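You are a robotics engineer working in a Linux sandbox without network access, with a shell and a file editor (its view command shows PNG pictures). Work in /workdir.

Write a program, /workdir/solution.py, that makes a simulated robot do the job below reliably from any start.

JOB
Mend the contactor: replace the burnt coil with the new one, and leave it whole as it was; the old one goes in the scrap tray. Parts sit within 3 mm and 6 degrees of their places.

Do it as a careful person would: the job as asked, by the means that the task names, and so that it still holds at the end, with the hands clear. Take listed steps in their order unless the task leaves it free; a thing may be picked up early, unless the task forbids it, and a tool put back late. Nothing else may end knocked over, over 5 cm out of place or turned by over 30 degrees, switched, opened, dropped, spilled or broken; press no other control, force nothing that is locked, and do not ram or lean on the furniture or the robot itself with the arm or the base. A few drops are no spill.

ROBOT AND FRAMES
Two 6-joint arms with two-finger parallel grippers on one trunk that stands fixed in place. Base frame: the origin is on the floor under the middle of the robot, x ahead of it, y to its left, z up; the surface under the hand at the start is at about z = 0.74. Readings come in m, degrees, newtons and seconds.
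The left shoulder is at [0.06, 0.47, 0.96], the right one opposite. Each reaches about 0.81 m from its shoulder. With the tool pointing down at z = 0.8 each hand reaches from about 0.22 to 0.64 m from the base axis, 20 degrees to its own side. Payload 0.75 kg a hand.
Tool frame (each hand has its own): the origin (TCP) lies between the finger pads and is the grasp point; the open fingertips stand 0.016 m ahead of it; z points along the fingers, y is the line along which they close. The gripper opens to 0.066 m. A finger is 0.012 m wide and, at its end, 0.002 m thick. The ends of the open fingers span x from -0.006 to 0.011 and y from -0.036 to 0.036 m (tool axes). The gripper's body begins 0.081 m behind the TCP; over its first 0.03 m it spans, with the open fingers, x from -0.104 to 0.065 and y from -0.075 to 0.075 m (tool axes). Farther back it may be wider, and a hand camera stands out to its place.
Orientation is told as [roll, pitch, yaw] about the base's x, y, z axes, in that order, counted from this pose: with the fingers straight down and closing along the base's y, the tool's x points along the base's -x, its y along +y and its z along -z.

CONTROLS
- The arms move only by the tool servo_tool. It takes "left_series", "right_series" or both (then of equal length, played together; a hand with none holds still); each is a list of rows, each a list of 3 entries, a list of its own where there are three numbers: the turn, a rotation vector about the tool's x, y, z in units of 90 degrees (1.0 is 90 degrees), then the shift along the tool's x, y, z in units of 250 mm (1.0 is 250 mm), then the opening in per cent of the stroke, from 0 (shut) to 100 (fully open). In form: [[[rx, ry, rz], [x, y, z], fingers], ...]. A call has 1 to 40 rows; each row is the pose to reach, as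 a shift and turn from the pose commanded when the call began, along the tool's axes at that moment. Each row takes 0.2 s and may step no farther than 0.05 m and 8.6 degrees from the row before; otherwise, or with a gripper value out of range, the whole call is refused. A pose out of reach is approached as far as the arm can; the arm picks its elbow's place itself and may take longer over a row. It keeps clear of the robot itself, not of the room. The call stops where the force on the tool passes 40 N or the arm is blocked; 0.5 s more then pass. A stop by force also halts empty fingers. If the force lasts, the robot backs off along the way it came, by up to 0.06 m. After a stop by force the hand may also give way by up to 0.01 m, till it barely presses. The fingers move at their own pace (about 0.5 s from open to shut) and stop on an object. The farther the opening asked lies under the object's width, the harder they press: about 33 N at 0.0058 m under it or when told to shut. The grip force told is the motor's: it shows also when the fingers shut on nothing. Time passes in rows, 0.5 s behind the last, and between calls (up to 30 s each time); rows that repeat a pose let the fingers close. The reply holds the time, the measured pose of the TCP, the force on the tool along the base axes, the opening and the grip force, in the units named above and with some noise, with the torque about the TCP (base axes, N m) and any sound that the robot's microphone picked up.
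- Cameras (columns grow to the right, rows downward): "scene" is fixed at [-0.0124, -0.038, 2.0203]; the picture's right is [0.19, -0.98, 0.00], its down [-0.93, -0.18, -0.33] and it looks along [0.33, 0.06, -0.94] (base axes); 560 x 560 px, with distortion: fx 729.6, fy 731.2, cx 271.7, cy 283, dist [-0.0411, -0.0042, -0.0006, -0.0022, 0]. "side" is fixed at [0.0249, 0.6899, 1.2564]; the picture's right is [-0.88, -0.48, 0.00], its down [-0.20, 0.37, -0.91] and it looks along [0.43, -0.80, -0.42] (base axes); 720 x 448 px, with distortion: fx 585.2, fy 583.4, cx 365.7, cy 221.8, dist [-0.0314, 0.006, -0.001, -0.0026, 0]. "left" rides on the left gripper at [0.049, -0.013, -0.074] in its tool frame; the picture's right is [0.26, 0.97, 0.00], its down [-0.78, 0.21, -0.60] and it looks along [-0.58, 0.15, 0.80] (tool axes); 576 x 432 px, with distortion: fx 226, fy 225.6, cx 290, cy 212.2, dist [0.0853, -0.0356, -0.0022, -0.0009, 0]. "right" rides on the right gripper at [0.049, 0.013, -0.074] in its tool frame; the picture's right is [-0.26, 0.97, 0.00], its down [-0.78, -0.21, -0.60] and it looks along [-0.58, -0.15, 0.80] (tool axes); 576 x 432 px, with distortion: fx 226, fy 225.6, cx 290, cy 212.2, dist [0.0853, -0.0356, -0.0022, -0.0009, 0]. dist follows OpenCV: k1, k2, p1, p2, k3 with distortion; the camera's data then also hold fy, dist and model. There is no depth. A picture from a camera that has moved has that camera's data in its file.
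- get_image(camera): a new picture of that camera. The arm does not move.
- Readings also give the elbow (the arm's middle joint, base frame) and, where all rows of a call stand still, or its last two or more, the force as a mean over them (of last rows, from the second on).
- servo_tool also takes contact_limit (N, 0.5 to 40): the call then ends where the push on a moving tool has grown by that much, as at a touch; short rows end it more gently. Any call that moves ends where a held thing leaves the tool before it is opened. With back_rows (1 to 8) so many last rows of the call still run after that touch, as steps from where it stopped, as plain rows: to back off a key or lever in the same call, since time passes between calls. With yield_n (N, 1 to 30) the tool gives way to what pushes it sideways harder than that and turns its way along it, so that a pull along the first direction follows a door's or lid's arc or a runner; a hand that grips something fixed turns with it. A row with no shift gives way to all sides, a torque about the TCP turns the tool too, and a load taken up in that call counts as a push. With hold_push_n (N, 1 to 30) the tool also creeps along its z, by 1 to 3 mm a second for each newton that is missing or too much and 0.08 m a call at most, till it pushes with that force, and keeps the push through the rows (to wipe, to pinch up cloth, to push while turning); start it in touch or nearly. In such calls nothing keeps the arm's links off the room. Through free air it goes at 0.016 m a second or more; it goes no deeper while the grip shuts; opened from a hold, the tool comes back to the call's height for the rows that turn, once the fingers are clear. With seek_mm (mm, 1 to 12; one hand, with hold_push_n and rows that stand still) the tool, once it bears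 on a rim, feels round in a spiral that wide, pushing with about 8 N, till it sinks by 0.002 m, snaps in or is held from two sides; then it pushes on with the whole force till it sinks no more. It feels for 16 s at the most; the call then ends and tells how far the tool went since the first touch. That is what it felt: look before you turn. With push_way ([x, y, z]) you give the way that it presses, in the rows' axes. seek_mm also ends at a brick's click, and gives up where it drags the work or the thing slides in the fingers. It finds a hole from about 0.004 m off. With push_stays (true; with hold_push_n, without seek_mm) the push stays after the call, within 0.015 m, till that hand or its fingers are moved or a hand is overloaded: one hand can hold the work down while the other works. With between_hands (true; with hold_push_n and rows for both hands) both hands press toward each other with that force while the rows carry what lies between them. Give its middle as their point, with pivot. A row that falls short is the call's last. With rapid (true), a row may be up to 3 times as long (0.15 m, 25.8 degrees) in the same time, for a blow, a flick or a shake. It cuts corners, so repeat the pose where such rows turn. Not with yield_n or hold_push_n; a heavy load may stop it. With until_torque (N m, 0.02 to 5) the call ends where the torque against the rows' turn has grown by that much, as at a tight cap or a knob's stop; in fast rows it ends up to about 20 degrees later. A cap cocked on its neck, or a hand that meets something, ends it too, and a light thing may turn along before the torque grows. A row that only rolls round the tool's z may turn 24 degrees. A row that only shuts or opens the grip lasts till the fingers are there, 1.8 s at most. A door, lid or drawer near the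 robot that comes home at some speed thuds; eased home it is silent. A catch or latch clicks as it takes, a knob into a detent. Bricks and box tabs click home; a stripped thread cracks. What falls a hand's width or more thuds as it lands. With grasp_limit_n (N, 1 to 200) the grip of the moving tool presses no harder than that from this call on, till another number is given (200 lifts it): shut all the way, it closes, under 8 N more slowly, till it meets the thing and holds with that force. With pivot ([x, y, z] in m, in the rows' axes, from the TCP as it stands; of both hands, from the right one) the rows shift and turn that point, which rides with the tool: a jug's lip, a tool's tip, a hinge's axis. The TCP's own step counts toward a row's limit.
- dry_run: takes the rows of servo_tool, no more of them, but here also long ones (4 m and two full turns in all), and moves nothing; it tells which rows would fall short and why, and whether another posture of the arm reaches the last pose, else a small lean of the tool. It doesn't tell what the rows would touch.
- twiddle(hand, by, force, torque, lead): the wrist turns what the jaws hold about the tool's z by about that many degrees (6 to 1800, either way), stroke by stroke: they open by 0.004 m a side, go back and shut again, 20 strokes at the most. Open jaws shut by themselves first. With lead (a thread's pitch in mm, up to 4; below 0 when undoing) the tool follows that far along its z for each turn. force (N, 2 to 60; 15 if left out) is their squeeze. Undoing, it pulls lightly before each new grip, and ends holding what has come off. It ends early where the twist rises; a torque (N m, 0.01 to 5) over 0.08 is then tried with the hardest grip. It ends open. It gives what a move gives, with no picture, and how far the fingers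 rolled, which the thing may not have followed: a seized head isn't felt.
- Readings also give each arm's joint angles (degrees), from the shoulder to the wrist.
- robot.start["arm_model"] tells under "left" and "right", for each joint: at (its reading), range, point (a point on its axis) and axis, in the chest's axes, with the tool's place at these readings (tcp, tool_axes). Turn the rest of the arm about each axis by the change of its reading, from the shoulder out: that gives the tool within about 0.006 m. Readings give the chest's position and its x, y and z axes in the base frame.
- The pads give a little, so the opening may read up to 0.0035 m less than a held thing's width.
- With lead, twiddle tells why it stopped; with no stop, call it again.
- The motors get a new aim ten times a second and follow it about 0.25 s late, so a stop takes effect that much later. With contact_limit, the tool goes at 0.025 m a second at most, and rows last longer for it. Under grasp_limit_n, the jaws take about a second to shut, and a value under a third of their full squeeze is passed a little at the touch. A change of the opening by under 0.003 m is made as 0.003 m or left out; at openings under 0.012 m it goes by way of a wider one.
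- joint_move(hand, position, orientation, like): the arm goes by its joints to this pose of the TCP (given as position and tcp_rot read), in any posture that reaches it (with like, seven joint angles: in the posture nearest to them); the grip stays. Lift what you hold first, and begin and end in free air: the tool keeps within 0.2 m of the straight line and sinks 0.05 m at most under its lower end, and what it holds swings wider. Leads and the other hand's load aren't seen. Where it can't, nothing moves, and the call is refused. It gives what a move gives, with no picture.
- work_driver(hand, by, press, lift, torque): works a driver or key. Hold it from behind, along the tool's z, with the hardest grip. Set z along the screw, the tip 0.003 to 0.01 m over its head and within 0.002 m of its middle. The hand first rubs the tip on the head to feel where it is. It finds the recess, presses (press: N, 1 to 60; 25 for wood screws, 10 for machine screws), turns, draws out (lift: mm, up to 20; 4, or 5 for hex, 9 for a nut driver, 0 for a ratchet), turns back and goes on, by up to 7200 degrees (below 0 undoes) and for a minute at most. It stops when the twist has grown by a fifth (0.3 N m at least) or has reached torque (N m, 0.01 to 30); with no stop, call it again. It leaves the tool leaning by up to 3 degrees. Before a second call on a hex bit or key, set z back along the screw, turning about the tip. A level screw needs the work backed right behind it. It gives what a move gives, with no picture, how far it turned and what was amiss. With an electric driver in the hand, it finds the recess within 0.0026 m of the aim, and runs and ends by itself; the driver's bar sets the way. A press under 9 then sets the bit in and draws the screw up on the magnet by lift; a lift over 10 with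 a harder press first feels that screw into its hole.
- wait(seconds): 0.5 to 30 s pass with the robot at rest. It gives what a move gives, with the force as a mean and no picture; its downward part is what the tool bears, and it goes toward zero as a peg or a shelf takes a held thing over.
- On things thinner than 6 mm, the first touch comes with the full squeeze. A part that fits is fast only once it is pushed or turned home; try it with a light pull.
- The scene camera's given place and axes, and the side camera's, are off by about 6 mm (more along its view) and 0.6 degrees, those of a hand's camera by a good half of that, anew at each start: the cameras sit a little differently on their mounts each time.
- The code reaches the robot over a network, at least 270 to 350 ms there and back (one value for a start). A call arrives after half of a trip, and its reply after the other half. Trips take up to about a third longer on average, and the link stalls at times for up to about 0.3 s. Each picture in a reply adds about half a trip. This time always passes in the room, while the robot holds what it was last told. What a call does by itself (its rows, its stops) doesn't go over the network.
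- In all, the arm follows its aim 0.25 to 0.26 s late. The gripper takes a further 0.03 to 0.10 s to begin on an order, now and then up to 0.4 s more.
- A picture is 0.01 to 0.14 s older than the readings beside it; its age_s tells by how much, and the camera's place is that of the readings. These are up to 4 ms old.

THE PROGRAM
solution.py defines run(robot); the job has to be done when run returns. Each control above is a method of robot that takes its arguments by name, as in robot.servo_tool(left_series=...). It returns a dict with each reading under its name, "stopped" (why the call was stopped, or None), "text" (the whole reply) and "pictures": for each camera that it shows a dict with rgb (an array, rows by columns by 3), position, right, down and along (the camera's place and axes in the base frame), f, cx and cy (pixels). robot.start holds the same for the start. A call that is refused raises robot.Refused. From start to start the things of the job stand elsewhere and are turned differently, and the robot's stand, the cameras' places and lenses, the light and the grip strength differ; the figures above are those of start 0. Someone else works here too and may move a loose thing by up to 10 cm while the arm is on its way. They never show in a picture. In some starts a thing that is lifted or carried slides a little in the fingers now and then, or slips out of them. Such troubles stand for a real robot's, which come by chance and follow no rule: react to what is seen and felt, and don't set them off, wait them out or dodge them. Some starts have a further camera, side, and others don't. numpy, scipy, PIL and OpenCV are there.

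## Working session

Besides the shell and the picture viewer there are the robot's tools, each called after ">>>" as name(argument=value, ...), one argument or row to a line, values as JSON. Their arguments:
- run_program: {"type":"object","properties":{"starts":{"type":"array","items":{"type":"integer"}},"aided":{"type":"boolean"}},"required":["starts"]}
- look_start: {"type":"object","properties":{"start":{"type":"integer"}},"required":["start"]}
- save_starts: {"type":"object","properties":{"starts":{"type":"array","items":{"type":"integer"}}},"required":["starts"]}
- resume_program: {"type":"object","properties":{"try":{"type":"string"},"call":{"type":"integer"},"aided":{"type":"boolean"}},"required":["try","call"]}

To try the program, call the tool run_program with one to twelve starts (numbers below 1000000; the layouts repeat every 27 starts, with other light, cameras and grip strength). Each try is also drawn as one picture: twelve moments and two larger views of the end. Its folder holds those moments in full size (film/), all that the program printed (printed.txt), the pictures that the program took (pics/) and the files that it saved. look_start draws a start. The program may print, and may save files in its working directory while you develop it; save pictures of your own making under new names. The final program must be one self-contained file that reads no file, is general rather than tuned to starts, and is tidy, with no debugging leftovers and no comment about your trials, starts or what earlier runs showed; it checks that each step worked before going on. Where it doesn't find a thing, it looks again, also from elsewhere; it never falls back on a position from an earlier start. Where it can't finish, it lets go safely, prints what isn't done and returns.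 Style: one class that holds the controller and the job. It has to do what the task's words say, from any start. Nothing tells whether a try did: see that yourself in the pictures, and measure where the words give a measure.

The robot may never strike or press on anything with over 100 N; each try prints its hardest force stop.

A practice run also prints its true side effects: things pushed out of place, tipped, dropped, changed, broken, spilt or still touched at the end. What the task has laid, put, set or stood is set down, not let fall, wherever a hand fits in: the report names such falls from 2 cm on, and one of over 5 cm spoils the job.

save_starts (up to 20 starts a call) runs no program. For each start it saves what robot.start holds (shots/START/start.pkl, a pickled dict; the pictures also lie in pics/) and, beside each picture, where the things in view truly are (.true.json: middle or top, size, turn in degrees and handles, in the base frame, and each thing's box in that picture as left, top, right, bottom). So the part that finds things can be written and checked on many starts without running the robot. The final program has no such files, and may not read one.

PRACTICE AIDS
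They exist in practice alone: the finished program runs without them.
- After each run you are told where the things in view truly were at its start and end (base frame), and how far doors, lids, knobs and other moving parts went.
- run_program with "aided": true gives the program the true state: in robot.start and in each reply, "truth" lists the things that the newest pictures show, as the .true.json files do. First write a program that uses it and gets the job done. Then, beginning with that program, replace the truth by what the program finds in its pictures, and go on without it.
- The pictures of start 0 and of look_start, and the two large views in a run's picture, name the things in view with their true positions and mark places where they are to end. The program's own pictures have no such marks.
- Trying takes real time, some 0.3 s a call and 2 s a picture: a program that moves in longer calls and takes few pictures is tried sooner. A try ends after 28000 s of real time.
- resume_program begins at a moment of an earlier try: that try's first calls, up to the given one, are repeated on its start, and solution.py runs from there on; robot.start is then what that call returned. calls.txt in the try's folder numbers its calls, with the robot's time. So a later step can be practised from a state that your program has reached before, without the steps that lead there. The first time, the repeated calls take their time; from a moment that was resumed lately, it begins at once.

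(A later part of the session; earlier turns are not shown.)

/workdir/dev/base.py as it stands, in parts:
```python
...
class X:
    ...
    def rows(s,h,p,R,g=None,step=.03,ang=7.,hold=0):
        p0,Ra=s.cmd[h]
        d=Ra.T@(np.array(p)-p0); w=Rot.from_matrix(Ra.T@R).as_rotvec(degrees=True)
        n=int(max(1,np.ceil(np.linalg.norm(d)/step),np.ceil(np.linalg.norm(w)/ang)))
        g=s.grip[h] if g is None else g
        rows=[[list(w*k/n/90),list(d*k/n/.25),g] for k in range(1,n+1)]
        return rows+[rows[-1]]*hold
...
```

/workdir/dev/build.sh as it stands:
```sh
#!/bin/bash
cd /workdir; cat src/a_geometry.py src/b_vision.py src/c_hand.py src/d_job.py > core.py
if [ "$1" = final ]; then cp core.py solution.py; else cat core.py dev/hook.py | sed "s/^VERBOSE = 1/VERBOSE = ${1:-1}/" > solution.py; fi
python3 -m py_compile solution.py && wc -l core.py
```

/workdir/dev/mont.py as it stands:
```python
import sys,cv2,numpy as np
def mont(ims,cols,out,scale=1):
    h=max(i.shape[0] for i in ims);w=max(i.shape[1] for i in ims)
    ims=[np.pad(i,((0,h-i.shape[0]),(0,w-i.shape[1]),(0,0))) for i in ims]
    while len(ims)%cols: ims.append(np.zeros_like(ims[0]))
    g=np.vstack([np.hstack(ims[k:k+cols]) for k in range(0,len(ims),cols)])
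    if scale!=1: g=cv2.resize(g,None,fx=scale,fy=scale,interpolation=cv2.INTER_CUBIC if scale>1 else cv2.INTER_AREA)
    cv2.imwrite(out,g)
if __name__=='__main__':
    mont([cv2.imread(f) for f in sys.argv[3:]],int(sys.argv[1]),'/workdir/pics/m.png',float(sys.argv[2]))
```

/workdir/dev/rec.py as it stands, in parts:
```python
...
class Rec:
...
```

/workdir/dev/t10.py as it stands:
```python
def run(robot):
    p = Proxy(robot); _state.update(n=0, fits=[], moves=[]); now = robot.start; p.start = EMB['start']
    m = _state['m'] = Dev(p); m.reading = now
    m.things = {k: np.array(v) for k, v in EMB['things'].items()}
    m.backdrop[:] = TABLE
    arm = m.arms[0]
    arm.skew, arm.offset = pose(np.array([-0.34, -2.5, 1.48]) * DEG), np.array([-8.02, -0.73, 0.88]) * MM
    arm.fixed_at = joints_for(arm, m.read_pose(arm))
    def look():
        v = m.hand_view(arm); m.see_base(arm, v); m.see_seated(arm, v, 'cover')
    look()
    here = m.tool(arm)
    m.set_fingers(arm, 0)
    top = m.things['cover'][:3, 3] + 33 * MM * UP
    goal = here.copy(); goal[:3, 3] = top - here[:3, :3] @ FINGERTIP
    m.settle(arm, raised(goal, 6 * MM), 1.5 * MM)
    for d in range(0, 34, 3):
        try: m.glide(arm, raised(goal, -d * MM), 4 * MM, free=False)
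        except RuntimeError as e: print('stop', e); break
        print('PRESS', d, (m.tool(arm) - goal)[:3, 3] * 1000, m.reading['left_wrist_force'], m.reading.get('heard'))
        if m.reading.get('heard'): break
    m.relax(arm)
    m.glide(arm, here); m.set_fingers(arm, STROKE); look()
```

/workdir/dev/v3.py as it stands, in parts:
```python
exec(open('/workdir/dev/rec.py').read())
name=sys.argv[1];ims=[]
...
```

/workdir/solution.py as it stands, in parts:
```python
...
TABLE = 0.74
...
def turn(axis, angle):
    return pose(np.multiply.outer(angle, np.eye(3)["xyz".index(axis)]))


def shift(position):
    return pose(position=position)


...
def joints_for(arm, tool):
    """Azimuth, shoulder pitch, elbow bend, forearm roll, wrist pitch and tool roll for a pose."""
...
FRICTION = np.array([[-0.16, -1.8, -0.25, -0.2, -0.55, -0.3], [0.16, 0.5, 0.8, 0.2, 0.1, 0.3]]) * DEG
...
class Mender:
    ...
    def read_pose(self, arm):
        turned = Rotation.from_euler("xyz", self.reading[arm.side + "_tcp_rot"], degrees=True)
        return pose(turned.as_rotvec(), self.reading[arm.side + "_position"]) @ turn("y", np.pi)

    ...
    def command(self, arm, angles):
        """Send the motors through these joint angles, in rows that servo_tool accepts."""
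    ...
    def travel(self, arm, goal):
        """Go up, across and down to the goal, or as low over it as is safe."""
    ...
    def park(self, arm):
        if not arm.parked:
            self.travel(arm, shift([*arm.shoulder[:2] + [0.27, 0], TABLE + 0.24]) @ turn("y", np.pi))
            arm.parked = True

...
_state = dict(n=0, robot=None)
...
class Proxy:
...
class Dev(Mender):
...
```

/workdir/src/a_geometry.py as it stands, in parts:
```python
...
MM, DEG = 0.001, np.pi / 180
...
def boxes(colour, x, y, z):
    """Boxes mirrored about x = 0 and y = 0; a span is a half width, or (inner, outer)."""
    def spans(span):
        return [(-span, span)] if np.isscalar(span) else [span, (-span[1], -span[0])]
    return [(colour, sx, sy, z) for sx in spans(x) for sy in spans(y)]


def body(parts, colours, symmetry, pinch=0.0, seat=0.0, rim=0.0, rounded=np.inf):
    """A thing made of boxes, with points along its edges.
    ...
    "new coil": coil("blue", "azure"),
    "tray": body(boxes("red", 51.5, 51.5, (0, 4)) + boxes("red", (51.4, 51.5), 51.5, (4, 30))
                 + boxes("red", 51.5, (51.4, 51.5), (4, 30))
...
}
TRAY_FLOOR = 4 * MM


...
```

View /workdir/pics/m.png

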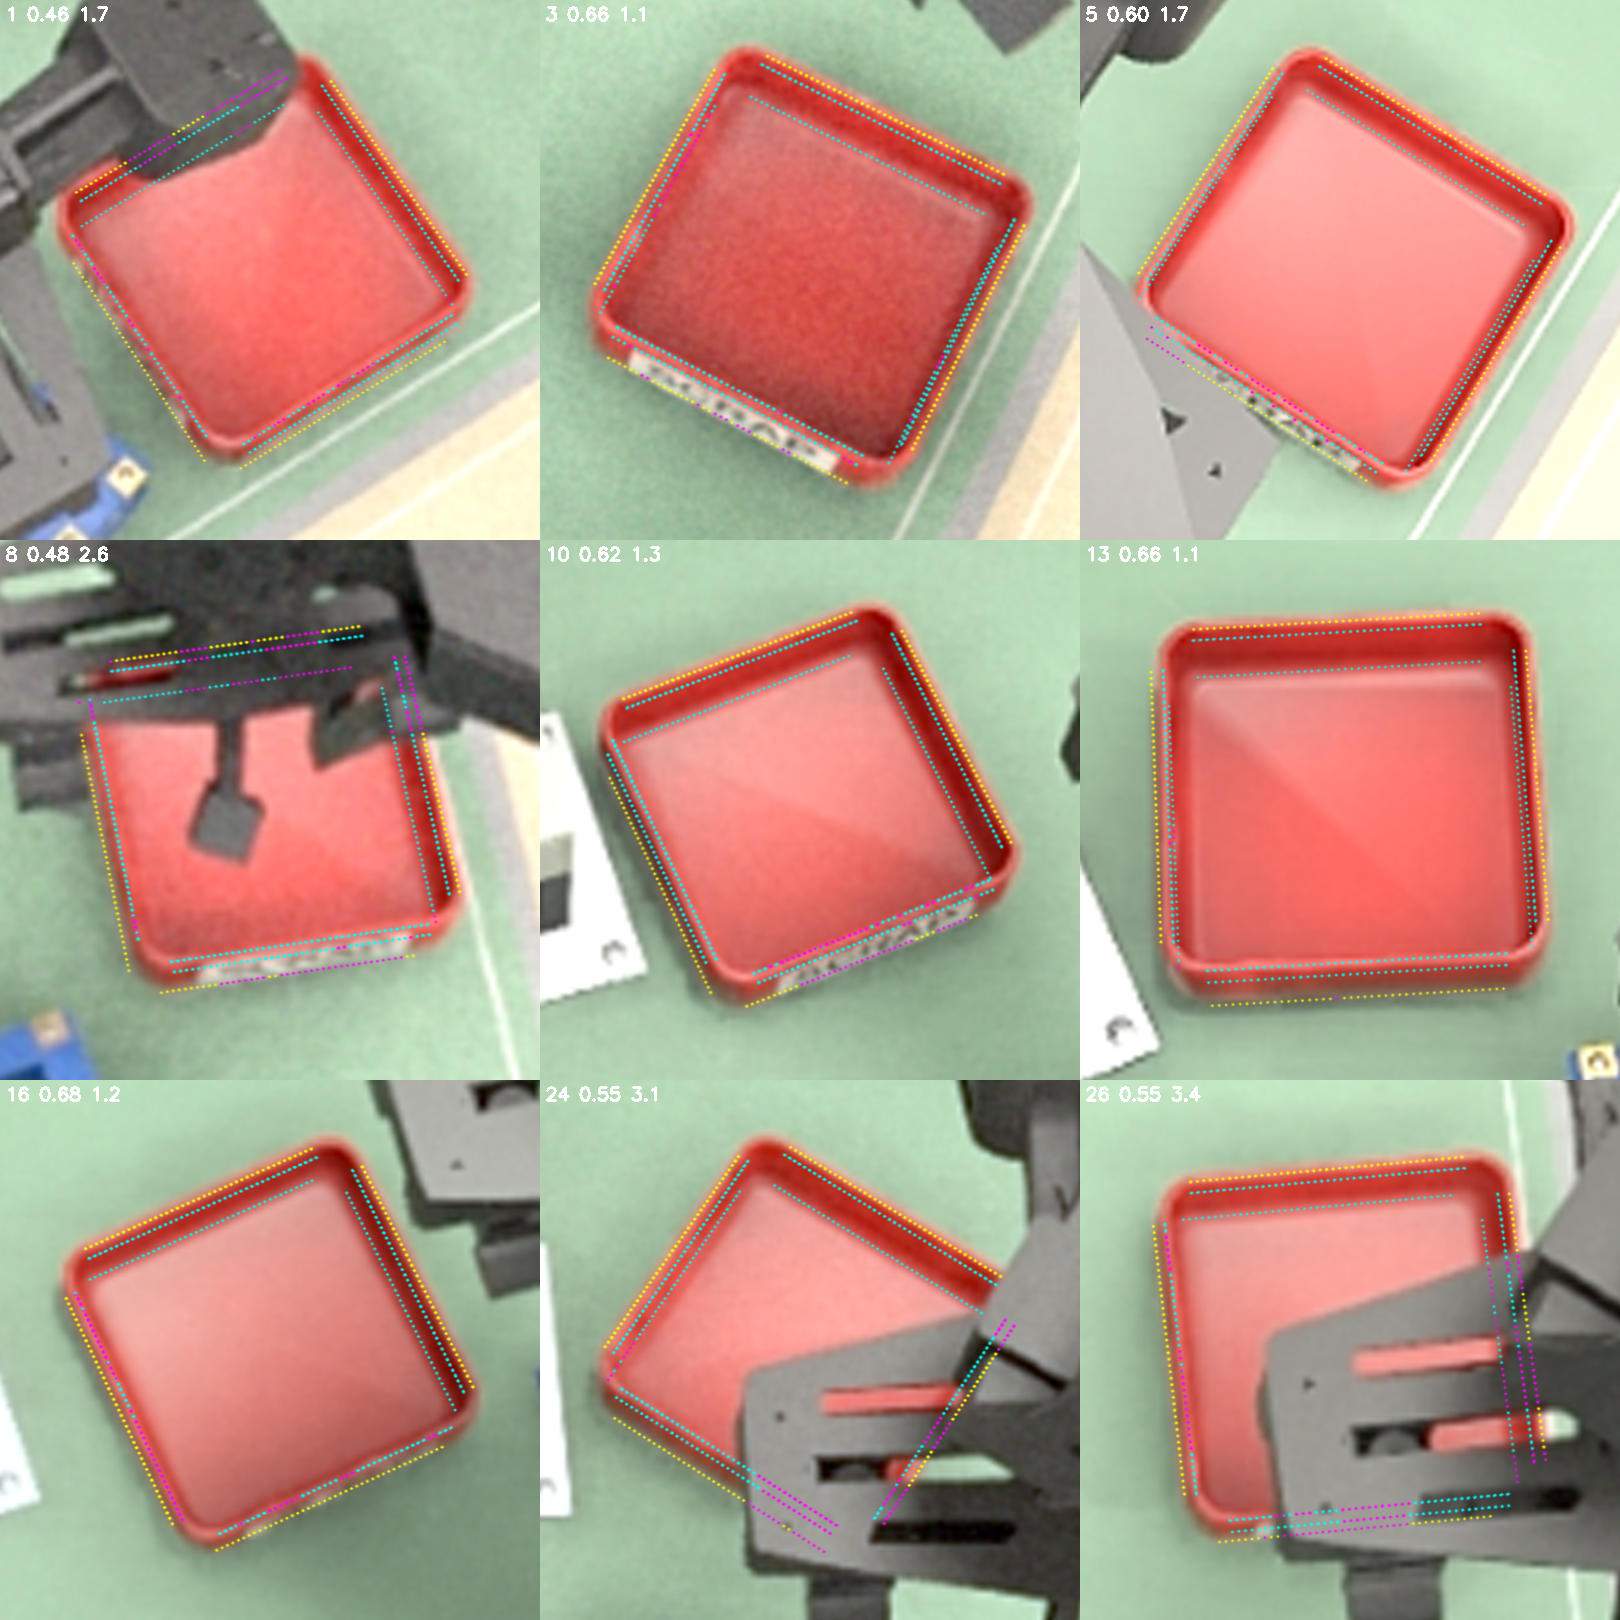

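```bash
cd /workdir && python3 - <<'E'
p='src/a_geometry.py';s=open(p).read()
a=s.index('    "tray": body(');b=s.index('}\nTRAY_FLOOR')
s=s[:a]+'''    "tray": body(boxes("red", 50, 50, (0, 4)) + boxes("red", (49.9, 50), 50, (4, 30))
                 + boxes("red", 50, (49.9, 50), (4, 30))
                 + boxes("red", (50, 54.6), 54.6, (29.9, 30)) + boxes("red", 50, (50, 54.6), (29.9, 30)),
                 ("red", "pink"), 4, rounded=44),
'''+s[b:]
open(p,'w').write(s)
E
dev/build.sh 2; awk '/t=502 grip/,/t=578/' runs/009_start0/printed.txt | cut -c1-200 | head -75
```

```text
1086 core.py
  t=502 grip 55.1 F=[-2.7, 2.1, 4.6] skew=[ 0.61 -2.79 -0.71] off=[  4.66 -23.69   0.91]
     mv t=506 n=19 z=114.3 e=[-2.31 -0.37 -3.51] want=[ -4.64  18.57 -56.43   5.22  36.95 -11.78] miss=[-0.18  0.23  0.3  -0.03 -0.14  0.01] F=[-18.1, 15.8, -0.3]
   fit p64 ['cover'] s=0.85 n=711 u=0.8 d=[-0.22  0.49 -0.33] r=[0.48 0.01 0.31]
   fit p64 ['base', 'new coil', 'armature', 'carrier'] s=0.84 n=371 u=0.6 d=[ 0.83 -0.85 -2.5 ] r=[-0.29  0.41  0.64]
     mv t=509 n=3 z=96.5 e=[ 0.55 -0.54  0.23] want=[ 0.54  1.88  0.82 -1.05 -3.2   0.77] miss=[-0.15  0.33 -0.71  0.44  0.64 -0.46] F=[3.7, -4.8, 5.4]
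   fit p65 ['cover'] s=0.85 n=707 u=0.2 d=[0.02 0.15 0.04] r=[ 0.02 -0.08  0.05]
   fit p65 ['base', 'new coil', 'armature', 'carrier'] s=0.84 n=280 u=0.6 d=[-0.14 -0.24  0.84] r=[-0.16 -0.1   0.02]
     mv t=512 n=1 z=92.3 e=[0.49 0.25 0.76] want=[ 0.16 -0.1   1.1  -0.63 -1.38  0.67] miss=[-0.01 -0.09 -0.01  0.18 -0.   -0.09] F=[19.9, -17.0, -5.0]
     mv t=513 n=1 z=90.4 e=[ 0.09  0.15 -1.14] want=[ 0.01  0.09  0.01 -0.18  0.    0.09] miss=[ 0.12  0.06  0.15 -0.3  -0.24  0.2 ] F=[0.1, -1.3, 4.0]
   fit p66 ['cover'] s=0.85 n=709 u=0.2 d=[-0.02 -0.06 -0.01] r=[0.06 0.09 0.01]
   fit p66 ['base', 'new coil', 'armature', 'carrier'] s=0.84 n=284 u=0.6 d=[ 0.68 -0.13  0.63] r=[-0.15 -0.17  0.13]
     mv t=515 n=1 z=91.3 e=[-0.66 -0.35  0.12] want=[-0.08 -0.25  0.17  0.29 -0.22 -0.24] miss=[-0.1   0.05 -0.13  0.1   0.24 -0.15] F=[16.6, -12.8, -5.5]
     mv t=516 n=1 z=92.2 e=[0.94 0.35 1.02] want=[ 0.1  -0.05  0.13 -0.1  -0.24  0.15] miss=[ 0.02 -0.09 -0.06  0.22 -0.01 -0.28] F=[20.3, -16.3, -4.3]
     mv t=518 n=1 z=90.7 e=[ 0.04  0.05 -0.48] want=[-0.02  0.09  0.06 -0.22  0.01  0.28] miss=[ 0.1  -0.11  0.33 -0.3  -0.43  0.19] F=[3.9, -3.7, 4.6]
     mv t=518 n=1 z=90.6 e=[ 0.74 -1.45 -0.1 ] want=[-0.1   0.15 -0.31  0.3   0.37 -0.18] miss=[-0.15  0.21 -0.38  0.22  0.01 -0.35] F=[-17.8, 15.5, 0.0]
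     mv t=520 n=1 z=91.0 e=[0.74 2.35 0.4 ] want=[ 0.15 -0.2   0.38 -0.22 -0.03  0.35] miss=[ 0.17 -0.12  0.11  0.24  0.16 -0.03] F=[18.6, -15.8, -5.5]
   fit p67 ['cover'] s=0.85 n=710 u=0.2 d=[-0.05 -0.03  0.08] r=[-0.16  0.11 -0.07]
   fit p67 ['base', 'new coil', 'armature', 'carrier'] s=0.83 n=254 u=0.5 d=[-0.1   0.12 -0.71] r=[ 0.09 -0.   -0.02]
     mv t=522 n=1 z=91.5 e=[ 1.43 -0.16  0.31] want=[-0.28  0.15 -0.18  0.05 -0.09 -0.24] miss=[ 0.22  0.01 -0.04 -0.42 -0.24  0.37] F=[-16.2, 14.4, 1.8]
     mv t=523 n=1 z=91.3 e=[ 1.03 -0.76  0.11] want=[-0.22 -0.01  0.04  0.42  0.24 -0.37] miss=[ 0.01  0.05 -0.12 -0.02 -0.22 -0.04] F=[-18.1, 15.2, 0.0]
     mv t=524 n=1 z=90.9 e=[-0.47 -0.06 -0.29] want=[-0.01 -0.05  0.12  0.02  0.22  0.04] miss=[-0.11  0.13 -0.21  0.23  0.31 -0.39] F=[18.1, -15.1, -6.2]
     mv t=525 n=1 z=90.5 e=[-0.37  0.94 -0.4 ] want=[ 0.11 -0.11  0.22 -0.23 -0.35  0.39] miss=[ 0.09  0.06 -0.02 -0.09  0.26 -0.03] F=[15.6, -13.8, -5.0]
     mv t=526 n=1 z=89.6 e=[ 0.43  0.34 -0.9 ] want=[-0.09 -0.02  0.04  0.09 -0.31  0.03] miss=[ 0.04 -0.02  0.23  0.04 -0.38  0.29] F=[20.3, -15.4, -5.3]
   fit p68 ['cover'] s=0.87 n=708 u=0.1 d=[ 0.01  0.03 -0.05] r=[0.16 0.01 0.05]
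   fit p68 ['base', 'new coil', 'armature', 'carrier'] s=0.83 n=286 u=0.4 d=[-0.29  0.23  0.19] r=[-0.02  0.09  0.06]
     mv t=529 n=1 z=89.5 e=[-2.25  0.88 -1.67] want=[ 0.04 -0.15 -0.07 -0.26  0.36 -0.14] miss=[-0.09  0.08  0.18  0.06  0.31 -0.04] F=[9.0, -8.3, -8.6]
     mv t=530 n=1 z=93.9 e=[2.75 0.18 2.73] want=[ 0.09 -0.08 -0.18 -0.06 -0.31  0.04] miss=[ 0.33 -0.09 -0.37 -0.37  0.12  0.43] F=[3.0, -2.5, -7.7]
     mv t=531 n=1 z=88.9 e=[ 0.45  2.28 -2.27] want=[-0.33  0.09  0.37  0.37 -0.12 -0.43] miss=[ 0.23 -0.02  0.51 -0.05 -0.46  0.18] F=[4.6, -3.0, 4.3]
     mv t=532 n=1 z=89.5 e=[-2.05  0.78 -1.67] want=[-0.23  0.02 -0.51  0.05  0.46 -0.18] miss=[-0.14  0.1   0.14  0.22  0.28 -0.36] F=[-16.7, 15.6, 0.2]
     mv t=533 n=1 z=91.1 e=[ 0.15  0.28 -0.07] want=[ 0.14 -0.1  -0.14 -0.22 -0.28  0.36] miss=[ 0.07  0.1  -0.16 -0.09  0.22  0.56] F=[-3.5, 1.6, -10.9]
   fit p69 ['cover'] s=0.87 n=709 u=0.1 d=[-0.02  0.    0.01] r=[-0.01  0.04 -0.02]
   fit p69 ['base', 'new coil', 'armature', 'carrier'] s=0.84 n=284 u=0.4 d=[-0.43 -0.29 -0.14] r=[-0.04  0.02 -0.05]
     mv t=536 n=1 z=93.1 e=[ 0.44 -0.68  1.89] want=[-0.11 -0.13  0.27  0.07 -0.33 -0.56] miss=[-0.02 -0.16 -0.08 -0.02  0.01  0.01] F=[20.0, -14.7, -4.6]
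     mv t=537 n=1 z=91.4 e=[-0.76 -1.18  0.19] want=[ 0.02  0.16  0.08  0.02 -0.01 -0.01] miss=[-0.1  -0.04  0.05 -0.17 -0.11 -0.07] F=[4.9, -4.1, 5.4]
     mv t=538 n=1 z=89.0 e=[-0.56  0.82 -2.21] want=[ 0.1   0.04 -0.05  0.17  0.11  0.07] miss=[ 0.11  0.19  0.11 -0.22 -0.01  0.18] F=[1.5, -1.8, 3.2]
     mv t=539 n=1 z=92.2 e=[0.84 0.52 0.99] want=[-0.11 -0.19 -0.11  0.22  0.01 -0.18] miss=[ 0.04  0.18 -0.57  0.23  0.69 -0.18] F=[-2.1, 2.5, -9.5]
     mv t=540 n=1 z=93.2 e=[ 0.34 -1.38  1.99] want=[-0.04 -0.18  0.57 -0.23 -0.69  0.18] miss=[-0.09  0.1  -0.6   0.04  0.55 -0.03] F=[12.7, -9.4, -6.4]
   fit p70 ['cover'] s=0.86 n=708 u=0.1 d=[ 0.02  0.11 -0.01] r=[ 0.12 -0.04  0.02]
   fit p70 ['base', 'new coil', 'armature', 'carrier'] s=0.84 n=280 u=0.4 d=[0.51 0.25 0.  ] r=[ 0.   -0.05 -0.02]
     mv t=542 n=1 z=92.1 e=[-0.43 -1.04  0.92] want=[ 0.17 -0.09  0.6  -0.14 -0.62  0.21] miss=[-0.14 -0.1  -0.    0.07 -0.04  0.02] F=[19.4, -17.7, -4.9]
     mv t=543 n=1 z=86.4 e=[-0.13  0.66 -4.78] want=[ 0.14  0.1   0.   -0.07  0.04 -0.02] miss=[ 0.07  0.52  0.01 -0.07 -0.21  0.35] F=[-7.8, 6.5, 2.8]
     mv t=544 n=1 z=86.5 e=[-0.33  0.66 -4.68] want=[-0.07 -0.52 -0.01  0.07  0.21 -0.35] miss=[ 0.04  0.68 -0.32 -0.01  0.25  0.37] F=[3.1, -0.4, -11.9]
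     mv t=545 n=1 z=96.4 e=[ 1.07 -2.24  5.22] want=[-0.04 -0.68  0.32  0.01 -0.25 -0.37] miss=[-0.07 -0.47 -0.17 -0.13 -0.07 -0.07] F=[19.7, -14.5, -5.0]
     mv t=546 n=1 z=88.5 e=[ 0.77  1.86 -2.68] want=[0.07 0.47 0.17 0.13 0.07 0.07] miss=[ 0.16  0.44 -0.3   0.17  0.36 -0.42] F=[-15.7, 11.5, 1.9]
   fit p71 ['cover'] s=0.86 n=705 u=0.2 d=[ 0.01 -0.22 -0.01] r=[ 0.03 -0.08 -0.04]
   fit p71 ['base', 'new coil', 'armature', 'carrier'] s=0.84 n=263 u=0.4 d=[ 0.03 -0.2   0.25] r=[ 0.11 -0.01  0.02]
     mv t=549 n=1 z=91.1 e=[-0.74 -0.25 -0.07] want=[-0.18 -0.39  0.14 -0.13 -0.16  0.3 ] miss=[-0.04 -0.15  0.3  -0.11 -0.26 -0.01] F=[17.6, -13.4, -5.0]
     mv t=550 n=1 z=93.1 e=[ 0.46 -1.05  2.  ] want=[ 0.04  0.15 -0.3   0.11  0.25  0.01] miss=[-0.05  0.05 -0.51  0.01  0.48  0.45] F=[-18.8, 13.2, 0.2]
     mv t=551 n=1 z=90.6 e=[ 0.06  1.55 -0.57] want=[ 0.05 -0.06  0.51 -0.01 -0.47 -0.45] miss=[ 0.11 -0.13  0.36  0.06 -0.21 -0.03] F=[19.9, -16.9, -4.8]
     mv t=552 n=1 z=91.4 e=[-0.24  1.55  0.8 ] want=[-0.11  0.18 -0.33 -0.07  0.13  0.04] miss=[ 0.12 -0.34  0.48 -0.02 -0.19 -0.09] F=[-15.0, 11.9, 0.8]
     mv t=553 n=1 z=90.5 e=[ 0.26  0.15 -0.67] want=[-0.12  0.29 -0.5   0.02  0.26  0.08] miss=[ 0.03  0.04  0.07 -0.01 -0.16 -0.08] F=[-18.4, 15.7, -0.5]
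   fit p72 ['cover'] s=0.86 n=707 u=0.1 d=[-0.01  0.11  0.01] r=[-0.11  0.04 -0.01]
   fit p72 ['base', 'new coil', 'armature', 'carrier'] s=0.83 n=280 u=0.3 d=[0.02 0.22 0.09] r=[-0.04 -0.06  0.04]
  t=553 lined up [ 0.31 -0.03  8.26] [-0.11  0.08  0.08]
     mv t=556 n=2 z=87.2 e=[-0.67  0.52  0.87] want=[-0.07  0.31  0.25  0.11 -0.56  0.04] miss=[-0.09 -0.33  0.42  0.23 -0.23 -0.28] F=[4.6, -1.9, 6.2]
     mv t=557 n=2 z=85.6 e=[0.23 0.32 3.35] want=[ 0.09  0.69 -0.24 -0.27 -0.3   0.36] miss=[ 0.02 -0.43  0.12  0.07  0.12  0.26] F=[-11.3, 9.8, 4.4]
  t=557 descend touch=True e=[0.23 0.32 7.42] F=[-11.3, 9.8, 4.4]
     mv t=559 n=3 z=102.9 e=[-2.37 -0.98  2.72] want=[-0.02 -1.13 -1.    0.16  2.23 -0.66] miss=[-0.25 -0.67  0.68 -0.02 -0.35 -0.22] F=[-2.1, 3.3, -10.1]
   fit p73 ['cover'] s=0.87 n=710 u=0.1 d=[-0.01  0.01  0.01] r=[ 0.12  0.04 -0.  ]
   fit p73 ['base', 'new coil', 'armature', 'carrier'] s=0.84 n=321 u=0.8 d=[-0.22  0.03 -1.01] r=[-0.12  0.14 -0.11]
     mv t=562 n=1 z=98.6 e=[-0.08 -0.89  2.71] want=[ 0.37  1.04 -0.27 -0.32 -0.48  0.67] miss=[-0.04 -0.21 -0.17 -0.09  0.25 -0.02] F=[-15.1, 12.5, 1.4]
     mv t=563 n=1 z=95.1 e=[-1.28  0.21 -0.79] want=[ 0.04  0.21  0.17  0.09 -0.25  0.02] miss=[-0.02  0.12 -0.05 -0.13  0.33  0.16] F=[3.3, -3.4, 5.3]
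     mv t=564 n=1 z=94.5 e=[-0.78  1.11 -0.6 ] want=[ 0.02 -0.05  0.09  0.12 -0.44 -0.14] miss=[-0.01  0.05  0.01  0.18  0.31  0.12] F=[9.3, -8.5, -6.4]
     mv t=565 n=1 z=96.2 e=[ 1.32 -0.39  1.7 ] want=[ 0.01  0.    0.01 -0.18 -0.39 -0.11] miss=[ 0.   -0.27  0.16  0.13 -0.44  0.07] F=[15.8, -14.2, -5.0]
     mv t=566 n=1 z=95.7 e=[-0.78  0.81 -0.19] want=[-0.    0.15 -0.22 -0.11  0.63 -0.1 ] miss=[ 0.1   0.04 -0.02 -0.22  0.35  0.41] F=[-17.6, 14.5, -1.4]
   fit p74 ['cover'] s=0.86 n=710 u=0.1 d=[-0.01 -0.02 -0.04] r=[-0.07  0.07 -0.03]
   fit p74 ['base', 'new coil', 'armature', 'carrier'] s=0.84 n=278 u=1.0 d=[ 0.65 -0.67  1.18] r=[-0.06 -0.18  0.05]
     mv t=569 n=1 z=89.4 e=[-0.79 -0.79 -1.81] want=[-0.19  0.27  0.18  0.37 -1.02 -0.55] miss=[-0.13  0.24 -0.08  0.03 -0.01 -0.26] F=[5.7, -3.9, 4.6]
     mv t=570 n=1 z=90.3 e=[ 1.41  0.91 -0.91] want=[ 0.13 -0.24  0.08 -0.03  0.01  0.26] miss=[ 0.15  0.15 -0.1   0.07 -0.08  0.1 ] F=[8.9, -7.1, -6.9]
     mv t=571 n=1 z=93.2 e=[0.81 0.51 2.9 ] want=[-0.15 -0.07  0.14 -0.08 -0.04 -0.08] miss=[ 0.09 -0.37  0.1   0.04  0.01  0.42] F=[19.6, -15.0, -4.9]
     mv t=572 n=1 z=91.3 e=[0.11 0.01 0.09] want=[-0.09  0.29 -0.14 -0.03  0.11 -0.43] miss=[ 0.02  0.27 -0.54  0.01  0.66 -0.05] F=[-18.9, 15.2, 0.7]
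     mv t=573 n=1 z=92.5 e=[-0.49  0.11  1.29] want=[-0.02 -0.27  0.54 -0.01 -0.66  0.05] miss=[-0.   -0.12 -0.04 -0.04  0.27 -0.03] F=[20.5, -16.6, -5.3]
   fit p75 ['cover'] s=0.86 n=707 u=0.1 d=[0.01 0.03 0.02] r=[ 0.   -0.03  0.03]
   fit p75 ['base', 'new coil', 'armature', 'carrier'] s=0.83 n=281 u=0.5 d=[-0.52  0.3  -0.5 ] r=[0.05 0.09 0.02]
  t=573 lined up [-0.07 -0.12 10.82] [-0.01 -0.    0.01]
```

```bash
cd /workdir && cat > dev/m1.py <<'E'
exec(open('/workdir/dev/rec.py').read())
import matplotlib; matplotlib.use('Agg'); import matplotlib.pyplot as plt
R=Rec(sys.argv[1]);a,b=int(sys.argv[2]),int(sys.argv[3])
M=R.moves[a:b];print(len(R.moves))
fig,ax=plt.subplots(6,2,figsize=(17,15),gridspec_kw=dict(width_ratios=[3,1]))
for j in range(6):
    q=np.array([m['q1'][j] for m in M])/DEG;dq=np.array([m['q1'][j]-m['q0'][j] for m in M])/DEG;l=np.array([m['l1'][j] for m in M])/DEG
    f=np.array([m['f0'][:,j] for m in M])/DEG
    ax[j,0].plot(f,'k-',lw=.5);ax[j,0].scatter(range(len(M)),l,c=np.clip(dq,-.3,.3),cmap='bwr',edgecolors='k',vmin=-.3,vmax=.3);ax[j,0].grid()
    ax[j,1].scatter(np.clip(dq,-1.5,1.5),l,c=range(len(M)),s=12);ax[j,1].grid()
plt.tight_layout();plt.savefig('/workdir/pics/m.png',dpi=90)
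E
python3 -c "import matplotlib" && python3 dev/m1.py 009_start0 285 345
```

```text
Traceback (most recent call last):
  File "<string>", line 1, in <module>
    import matplotlib
ModuleNotFoundError: No module named 'matplotlib'
```

```bash
cd /workdir && cat > dev/m1.py <<'E'
exec(open('/workdir/dev/rec.py').read())
R=Rec(sys.argv[1]);a,b=int(sys.argv[2]),int(sys.argv[3])
M=R.moves[a:b];print(len(R.moves))
for i,m in enumerate(M):
    dq=(m['q1']-m['q0'])/DEG;l=m['l1']/DEG;dc=dq+l-m['l0']/DEG
    print(a+i,f"{m['by'][:6]:6}",' | '.join(f'{c:5.2f} {d:5.2f} {k:5.2f}' for c,d,k in zip(np.clip(dc,-9,9),np.clip(dq,-9,9),l)))
E
echo "per joint: command change, joint change, lead after"; python3 dev/m1.py 009_start0 285 350
```

```text
per joint: command change, joint change, lead after
349
285 settle -0.03 -0.12 -0.32 | -0.68 -1.15 -2.98 |  0.00  0.14  1.96 | -0.00 -0.12 -0.09 | -0.86 -0.32 -0.82 | -0.37 -0.44 -0.58
286 settle  0.44  0.23 -0.11 |  3.18  0.91 -0.71 |  0.12 -0.13  2.21 |  0.47  0.30  0.08 |  0.00  0.43 -1.25 |  0.00 -0.35 -0.24
287 settle -0.41 -0.22 -0.30 | -2.80 -0.54 -2.98 |  0.14  0.44  1.91 | -0.50 -0.24 -0.19 |  0.25 -0.42 -0.58 |  0.58  0.30  0.05
288 settle  0.28 -0.01 -0.02 |  2.55  0.20 -0.63 | -1.48 -0.81  1.24 |  0.42  0.11  0.12 |  0.81  0.74 -0.51 | -0.00  0.46 -0.41
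289 settle  0.05  0.16 -0.13 | -2.45 -0.19 -2.89 |  1.27  0.87  1.64 | -0.00  0.06  0.06 | -0.63 -0.68 -0.45 | -0.65 -0.48 -0.58
290 settle -0.30  0.01 -0.43 |  2.45 -0.16 -0.27 | -0.88  0.15  0.61 | -0.00 -0.08  0.15 |  0.24 -0.06 -0.15 | -0.00 -0.05 -0.52
291 settle -0.12 -0.08 -0.46 |  0.29  0.33 -0.31 | -0.50 -0.44  0.55 |  0.00  0.01  0.14 |  0.26  0.11  0.00 |  0.00 -0.00 -0.52
292 descen -0.06 -0.16 -0.36 |  0.33 -0.01  0.03 |  1.45  0.67  1.33 |  0.09  0.34 -0.11 | -1.10 -0.78 -0.31 |  0.00 -0.24 -0.29
293 descen  0.36  0.11 -0.12 |  0.36  0.25  0.13 | -1.01 -0.13  0.45 | -0.38 -0.20 -0.29 | -0.53 -0.18 -0.65 |  0.69  0.62 -0.21
294 insert -0.20 -0.27 -0.20 | -2.41 -1.79 -2.26 | -1.56 -0.32 -0.12 |  0.21  0.14  0.10 |  2.49  1.88  0.30 | -0.94 -0.88 -0.37
295 settle  0.65  0.32  0.12 |  3.47  0.84  0.37 | -0.06 -0.44  0.25 | -0.66 -0.41 -0.15 | -1.08 -0.23 -0.55 |  1.24  0.65  0.22
296 settle  0.03  0.02  0.13 |  0.14  0.32  0.19 |  1.30  0.12  1.44 |  0.34 -0.03  0.23 | -0.18  0.08 -0.80 | -0.00  0.18  0.04
297 settle  0.00  0.01  0.12 | -2.79 -0.00 -2.59 |  0.07  0.10  1.41 |  0.12  0.30  0.05 | -0.44 -0.13 -1.12 |  0.00 -0.02  0.06
298 settle -0.00  0.02  0.11 |  0.00 -0.27 -2.33 | -0.00  0.17  1.24 | -0.41 -0.06 -0.30 | -0.30 -0.83 -0.58 |  0.00 -0.04  0.10
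299 settle -0.00  0.09  0.01 |  2.71  0.19  0.19 | -1.27 -0.24  0.21 | -0.11 -0.33 -0.08 |  1.50  0.98 -0.06 |  0.00  0.31 -0.21
300 settle -0.46 -0.32 -0.13 |  0.28  0.51 -0.04 |  1.38  0.09  1.50 |  0.55  0.40  0.07 | -1.68 -1.03 -0.70 | -0.78 -0.81 -0.18
301 settle  0.39  0.28 -0.02 | -2.99 -0.09 -2.94 |  0.06 -0.02  1.57 | -0.00  0.04  0.03 |  0.00 -0.07 -0.63 |  0.64  0.35  0.12
302 settle -0.30 -0.06 -0.26 | -0.03 -0.44 -2.52 |  0.14  0.24  1.47 | -0.26 -0.04 -0.19 | -0.00 -0.03 -0.60 |  0.00  0.34 -0.22
303 settle -0.06 -0.07 -0.25 |  3.11  0.57  0.02 | -1.48 -0.68  0.68 | -0.00 -0.02 -0.16 |  0.76  0.77 -0.61 | -0.46 -0.49 -0.20
304 settle -0.01 -0.02 -0.24 | -2.92 -0.39 -2.51 |  1.37  0.50  1.54 |  0.00 -0.05 -0.11 | -0.75 -0.39 -0.98 | -0.00  0.02 -0.22
305 descen  0.00  0.02 -0.26 |  2.93  0.36  0.06 |  0.16  0.08  1.62 |  0.00 -0.14  0.03 | -0.39 -0.12 -1.25 |  0.00  0.23 -0.45
306 descen  0.00  0.13 -0.39 |  0.32  0.19  0.20 |  0.16  0.20  1.59 |  0.14 -0.08  0.24 | -0.48 -0.64 -1.09 |  0.00  0.23 -0.68
307 descen  0.01 -0.00 -0.38 |  0.33  0.09  0.44 |  0.15  0.28  1.46 | -0.03 -0.05  0.26 | -0.48 -0.49 -1.08 |  0.26  0.18 -0.59
308 insert -0.26 -0.19 -0.16 | -2.56 -1.30 -2.52 | -1.44 -0.54  0.27 |  0.48  0.11  0.29 |  2.46  1.65 -0.10 | -0.94 -0.47 -0.54
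309 settle  0.33 -0.01  0.17 |  3.26  0.62  0.11 | -0.00 -0.29  0.56 | -0.00  0.14  0.14 | -1.05 -0.39 -0.75 | -0.00 -0.32 -0.22
310 settle  0.11  0.23  0.05 | -0.00  0.12 -0.01 |  1.12  0.17  1.51 | -0.27 -0.12 -0.01 |  0.00 -0.31 -0.44 |  0.47  0.42 -0.17
311 settle -0.36  0.00 -0.31 | -2.61 -0.03 -2.60 |  0.12  0.38  1.25 | -0.00 -0.05  0.04 |  0.43  0.01 -0.02 |  0.00  0.06 -0.22
312 settle -0.12 -0.23 -0.20 |  2.78  0.02  0.16 | -1.19 -0.10  0.16 | -0.00  0.11 -0.07 |  0.00  0.28 -0.31 | -0.00  0.00 -0.22
313 settle  0.40  0.15  0.04 | -0.00  0.08  0.08 |  0.00 -0.02  0.18 |  0.00 -0.07 -0.00 | -0.72 -0.49 -0.54 |  0.00  0.01 -0.23
314 settle -0.35  0.07 -0.37 | -2.79 -0.10 -2.62 |  1.30  0.33  1.14 | -0.00  0.01 -0.01 |  0.75  0.40 -0.18 | -0.46 -0.03 -0.66
315 settle -0.13 -0.30 -0.20 |  2.85  0.16  0.07 | -1.10 -0.17  0.22 |  0.00  0.16 -0.17 | -0.84 -0.74 -0.28 | -0.20 -0.74 -0.11
316 settle  0.43  0.39 -0.17 | -2.86 -0.24 -2.55 | -0.00 -0.23  0.44 |  0.06 -0.18  0.07 |  0.63  0.27  0.08 |  0.52  0.52 -0.11
317 settle -0.31 -0.05 -0.43 |  2.71 -0.06  0.23 |  0.98  0.46  0.96 |  0.30  0.27  0.10 |  0.12  0.11  0.09 | -0.00  0.25 -0.37
318 settle -0.12 -0.18 -0.37 |  0.13  0.39 -0.03 | -0.99 -0.46  0.43 | -0.25 -0.03 -0.11 |  0.00  0.27 -0.18 | -0.18 -0.18 -0.37
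319 settle  0.00 -0.02 -0.36 | -2.78 -0.45 -2.35 |  0.79  0.13  1.09 | -0.10 -0.20 -0.01 | -0.47 -0.08 -0.56 |  0.00  0.05 -0.42
320 settle  0.29  0.01 -0.08 |  2.62 -0.14  0.40 |  0.00  0.51  0.58 |  0.27 -0.04  0.30 | -0.23 -0.52 -0.27 | -0.11 -0.01 -0.51
321 settle  0.02 -0.00 -0.05 |  0.35  0.48  0.28 | -0.67 -0.12  0.03 |  0.14  0.46 -0.01 |  0.64  0.23  0.13 | -0.16 -0.10 -0.58
322 settle  0.03  0.02 -0.05 | -2.82 -0.27 -2.27 | -0.23 -0.51  0.30 | -0.34 -0.22 -0.14 | -0.00  0.39 -0.26 |  0.00 -0.45 -0.13
323 settle -0.00  0.03 -0.08 |  2.73  0.45  0.01 |  1.07 -0.04  1.41 | -0.07 -0.05 -0.15 | -0.43 -0.04 -0.65 |  0.40  0.10  0.18
324 settle  0.12  0.05 -0.01 | -2.73 -0.21 -2.51 |  0.34  0.30  1.46 | -0.30 -0.33 -0.11 | -0.45 -0.47 -0.63 |  0.51  0.83 -0.14
325 settle  0.03  0.07 -0.05 | -0.14 -0.12 -2.53 |  0.00  0.02  1.44 |  0.00 -0.22  0.11 | -0.00 -0.01 -0.62 | -0.76 -0.43 -0.47
326 settle -0.35 -0.03 -0.37 | -0.01 -0.04 -2.51 |  0.00  0.03  1.41 |  0.25  0.25  0.11 |  0.00  0.03 -0.66 | -0.00 -0.25 -0.22
327 settle  0.00 -0.06 -0.30 | -0.00 -0.05 -2.46 |  0.00  0.05  1.36 | -0.00  0.04  0.08 |  0.00 -0.19 -0.47 |  0.54  0.23  0.10
328 settle  0.33  0.02 -0.00 | -0.00 -0.01 -2.45 |  0.00  0.05  1.31 |  0.00  0.20 -0.13 |  0.74  0.43 -0.15 |  0.00  0.41 -0.32
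329 settle -0.41  0.02 -0.43 |  2.69  0.16  0.08 | -1.49 -0.41  0.23 | -0.16 -0.39  0.10 | -0.00  0.01 -0.17 | -0.66 -0.41 -0.56
330 settle -0.03 -0.17 -0.29 | -2.64  0.11 -2.67 |  1.31 -0.18  1.72 |  0.35  0.27  0.18 | -0.00  0.71 -0.88 | -0.00 -0.43 -0.13
331 settle  0.42 -0.00  0.13 | -0.15 -0.17 -2.65 |  0.29  0.28  1.73 |  0.00  0.24 -0.05 | -0.49 -0.56 -0.81 |  0.54  0.02  0.39
332 settle  0.15  0.22  0.05 |  0.00 -0.09 -2.56 |  0.00  0.21  1.52 | -0.12  0.01 -0.19 | -0.11 -0.24 -0.68 |  0.33  0.83 -0.11
333 settle -0.46 -0.21 -0.20 |  2.74  0.21 -0.02 | -1.48 -0.48  0.52 | -0.20 -0.25 -0.14 | -0.00 -0.14 -0.54 | -0.93 -0.61 -0.43
334 settle  0.41  0.21 -0.01 | -2.74 -0.05 -2.72 |  1.48  0.57  1.43 |  0.00  0.01 -0.15 |  0.74  0.25 -0.05 | -0.00 -0.05 -0.38
335 settle -0.39 -0.06 -0.33 |  2.87  0.08  0.08 | -1.60 -0.52  0.35 |  0.41  0.08  0.19 |  0.20  0.21 -0.06 |  0.00 -0.14 -0.24
336 settle -0.06 -0.07 -0.33 |  0.05  0.31 -0.18 | -0.06 -0.52  0.82 |  0.00  0.14  0.05 |  0.00  0.58 -0.64 |  0.50  0.13  0.14
337 settle -0.02 -0.01 -0.33 | -2.91 -0.58 -2.52 |  1.46  0.81  1.47 | -0.32 -0.29  0.01 | -0.69 -0.87 -0.46 |  0.00  0.47 -0.33
338 settle  0.00 -0.03 -0.31 |  2.74  0.02  0.21 | -1.15 -0.09  0.41 |  0.46  0.14  0.33 |  0.68  0.41 -0.20 | -0.50 -0.11 -0.73
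339 settle -0.00 -0.01 -0.29 |  0.32  0.68 -0.15 | -0.19 -0.57  0.79 | -0.00  0.13  0.20 | -0.48  0.18 -0.85 | -0.26 -0.47 -0.52
340 descen -0.06  0.01 -0.37 |  0.00  0.03 -0.18 |  1.73  0.88  1.64 |  0.00  0.11  0.09 | -1.06 -1.21 -0.69 |  0.99  0.58 -0.10
341 descen  0.00  0.00 -0.37 |  0.43 -0.06  0.31 |  0.00  0.17  1.47 | -0.28 -0.12 -0.07 | -0.46 -0.32 -0.84 | -0.79 -0.02 -0.87
342 releas -0.00  0.07 -0.28 | -4.41 -3.47 -2.25 | -2.33 -1.70  0.30 |  0.55  0.26  0.39 |  5.13  5.18 -0.19 | -1.16 -0.88 -0.48
343 pick   -0.16  0.03 -0.41 | -0.94 -0.85 -2.37 | -2.67 -2.78  0.58 |  0.64  0.78  0.17 |  4.20  4.32 -0.37 | -0.45 -0.72 -0.22
344 settle -0.42 -0.70 -0.14 |  5.19  2.59  0.23 |  2.41  1.52  1.47 | -0.39  0.18 -0.41 | -4.34 -4.15 -0.56 |  1.22  0.79  0.21
345 settle  0.61  0.45  0.01 |  0.06  0.50 -0.21 | -1.04 -0.47  0.90 | -0.28 -0.63 -0.05 |  0.93  0.87 -0.50 | -0.85 -0.12 -0.52
346 descen -0.30 -0.02 -0.26 | -2.59 -0.58 -2.21 |  2.07  1.66  1.31 | -0.00 -0.02 -0.03 | -2.48 -2.40 -0.58 |  1.00  0.46  0.02
347 recove  0.00 -0.03 -0.22 | -2.63 -2.43 -2.39 | -2.61 -2.02  0.65 |  0.46  0.37  0.07 |  4.47  4.37 -0.46 | -1.13 -0.78 -0.31
348 park    9.00  9.00 -0.40 | -9.00 -9.00 -1.85 |  9.00  9.00  0.69 |  6.11  4.99  1.19 |  4.37  3.19  0.72 | -9.00 -9.00 -1.23
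```

```bash
cd /workdir && cat > dev/t11.py <<'E'
def run(robot):
    p = Proxy(robot); _state.update(n=0, fits=[], moves=[]); m = _state['m'] = Dev(p)
    m.backdrop[:] = TABLE + 0.05
    arm = m.arms[0]; rng = np.random.default_rng(1); data = []
    m.park(m.arms[1])
    for goal in (shift([0.455, 0.1, 0.93]) @ turn('z', -np.pi / 2) @ turn('y', np.pi + 5 * DEG), shift([0.33, 0.2, 0.93]) @ turn('z', -np.pi / 2) @ turn('y', np.pi + 5 * DEG)):
        m.travel(arm, goal); home = joints_for(arm, m.read_pose(arm)); rows = []
        band = np.diff(FRICTION, axis=0)[0]
        cmd = home + arm.lead
        for k in range(28):
            q = joints_for(arm, m.read_pose(arm))
            if k % 3 == 0: way = np.where(rng.random(6) < .3, rng.choice([-1, 1], 6), -np.sign(q - home + 1e-9)); cmd = q + FRICTION.mean(0) + way * (band * .5 + rng.random(6) * 0.6 * DEG)
            else: cmd = cmd + way * rng.random(6) * 0.3 * DEG
            m.command(arm, [cmd]); rows.append((m.reading['time'], 1, cmd, joints_for(arm, m.read_pose(arm)), m.reading['left_joint angles']))
            for i in range(3 if k % 7 else 7):
                m.reading = p.wait(seconds=0.5); arm.lead = cmd - joints_for(arm, m.read_pose(arm))
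                rows.append((m.reading['time'], 0, cmd, joints_for(arm, m.read_pose(arm)), m.reading['left_joint angles']))
        data.append(rows)
    pickle.dump(data, open('steps.pkl', 'wb'))
E
dev/build.sh 1; cat dev/t10.py >/dev/null; cat dev/t11.py >> solution.py
```

```text
1086 core.py
```

>>> run_program(
  starts=[0,4],
)

```text
start 0: the program ran to its end; ended at 332 s after 259 calls; force stops 0; side effects: none; picture: runs/011_start0/film.png
truly, at the start (base frame, m): new coil middle [0.405, -0.106, 0.755], turned -133.0 degrees; arc cover middle [0.45, 0.095, 0.809], turned -90.0 degrees; burnt coil middle [0.45, 0.095, 0.767], turned -90.0 degrees; scrap tray top [0.329, 0.059, 0.744], turned 97.0 degrees; scrap tray middle [0.329, 0.059, 0.755], turned 97.0 degrees; brown plug middle [0.335, -0.321, 0.746], turned -90.0 degrees; blue plug middle [0.375, -0.321, 0.746], turned -90.0 degrees; green plug middle [0.295, -0.333, 0.746], turned -90.0 degrees; black plug middle [0.415, -0.333, 0.746], turned -90.0 degrees; grey plug middle [0.255, -0.345, 0.746], turned -90.0 degrees; leaflet middle [0.699, 0.05, 0.873], turned -98.0 degrees
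truly, at the end (base frame, m): new coil middle [0.405, -0.106, 0.755], turned -133.0 degrees; arc cover middle [0.45, 0.095, 0.809], turned -90.0 degrees; burnt coil middle [0.45, 0.095, 0.767], turned -90.0 degrees; scrap tray top [0.329, 0.059, 0.744], turned 97.0 degrees; scrap tray middle [0.329, 0.059, 0.755], turned 97.0 degrees; green plug middle [0.295, -0.333, 0.746], turned -90.0 degrees; grey plug middle [0.255, -0.345, 0.746], turned -90.0 degrees; brown plug middle [0.335, -0.321, 0.746], turned -90.0 degrees; blue plug middle [0.375, -0.321, 0.746], turned -90.0 degrees; black plug middle [0.415, -0.333, 0.746], turned -90.0 degrees; leaflet middle [0.699, 0.05, 0.873], turned -98.0 degrees; wiring chart middle [0.749, -0.42, 0.873], turned -90.0 degrees

start 4: the program ran to its end; ended at 333 s after 259 calls; force stops 0; side effects: none; picture: runs/011_start4/film.png
truly, at the start (base frame, m): new coil middle [0.329, 0.031, 0.755], turned 119.0 degrees; arc cover middle [0.45, 0.095, 0.809], turned -90.0 degrees; burnt coil middle [0.45, 0.095, 0.767], turned -90.0 degrees; scrap tray top [0.455, -0.12, 0.744], turned -90.0 degrees; scrap tray middle [0.455, -0.12, 0.755], turned -90.0 degrees; brown plug middle [0.335, -0.321, 0.746], turned -90.0 degrees; blue plug middle [0.375, -0.321, 0.746], turned -90.0 degrees; green plug middle [0.295, -0.333, 0.746], turned -90.0 degrees; leaflet middle [0.654, 0.085, 0.873], turned -92.0 degrees; black plug middle [0.415, -0.333, 0.746], turned -90.0 degrees; grey plug middle [0.255, -0.345, 0.746], turned -90.0 degrees
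truly, at the end (base frame, m): new coil middle [0.329, 0.031, 0.755], turned 119.0 degrees; arc cover middle [0.45, 0.095, 0.809], turned -90.0 degrees; burnt coil middle [0.45, 0.095, 0.767], turned -90.0 degrees; scrap tray top [0.455, -0.12, 0.744], turned -90.0 degrees; green plug middle [0.295, -0.333, 0.746], turned -90.0 degrees; grey plug middle [0.255, -0.345, 0.746], turned -90.0 degrees; brown plug middle [0.335, -0.321, 0.746], turned -90.0 degrees; blue plug middle [0.375, -0.321, 0.746], turned -90.0 degrees; black plug middle [0.415, -0.333, 0.746], turned -90.0 degrees; leaflet middle [0.654, 0.085, 0.873], turned -92.0 degrees; scrap tray middle [0.455, -0.12, 0.755], turned -90.0 degrees; wiring chart middle [0.749, -0.42, 0.873], turned -90.0 degrees
```

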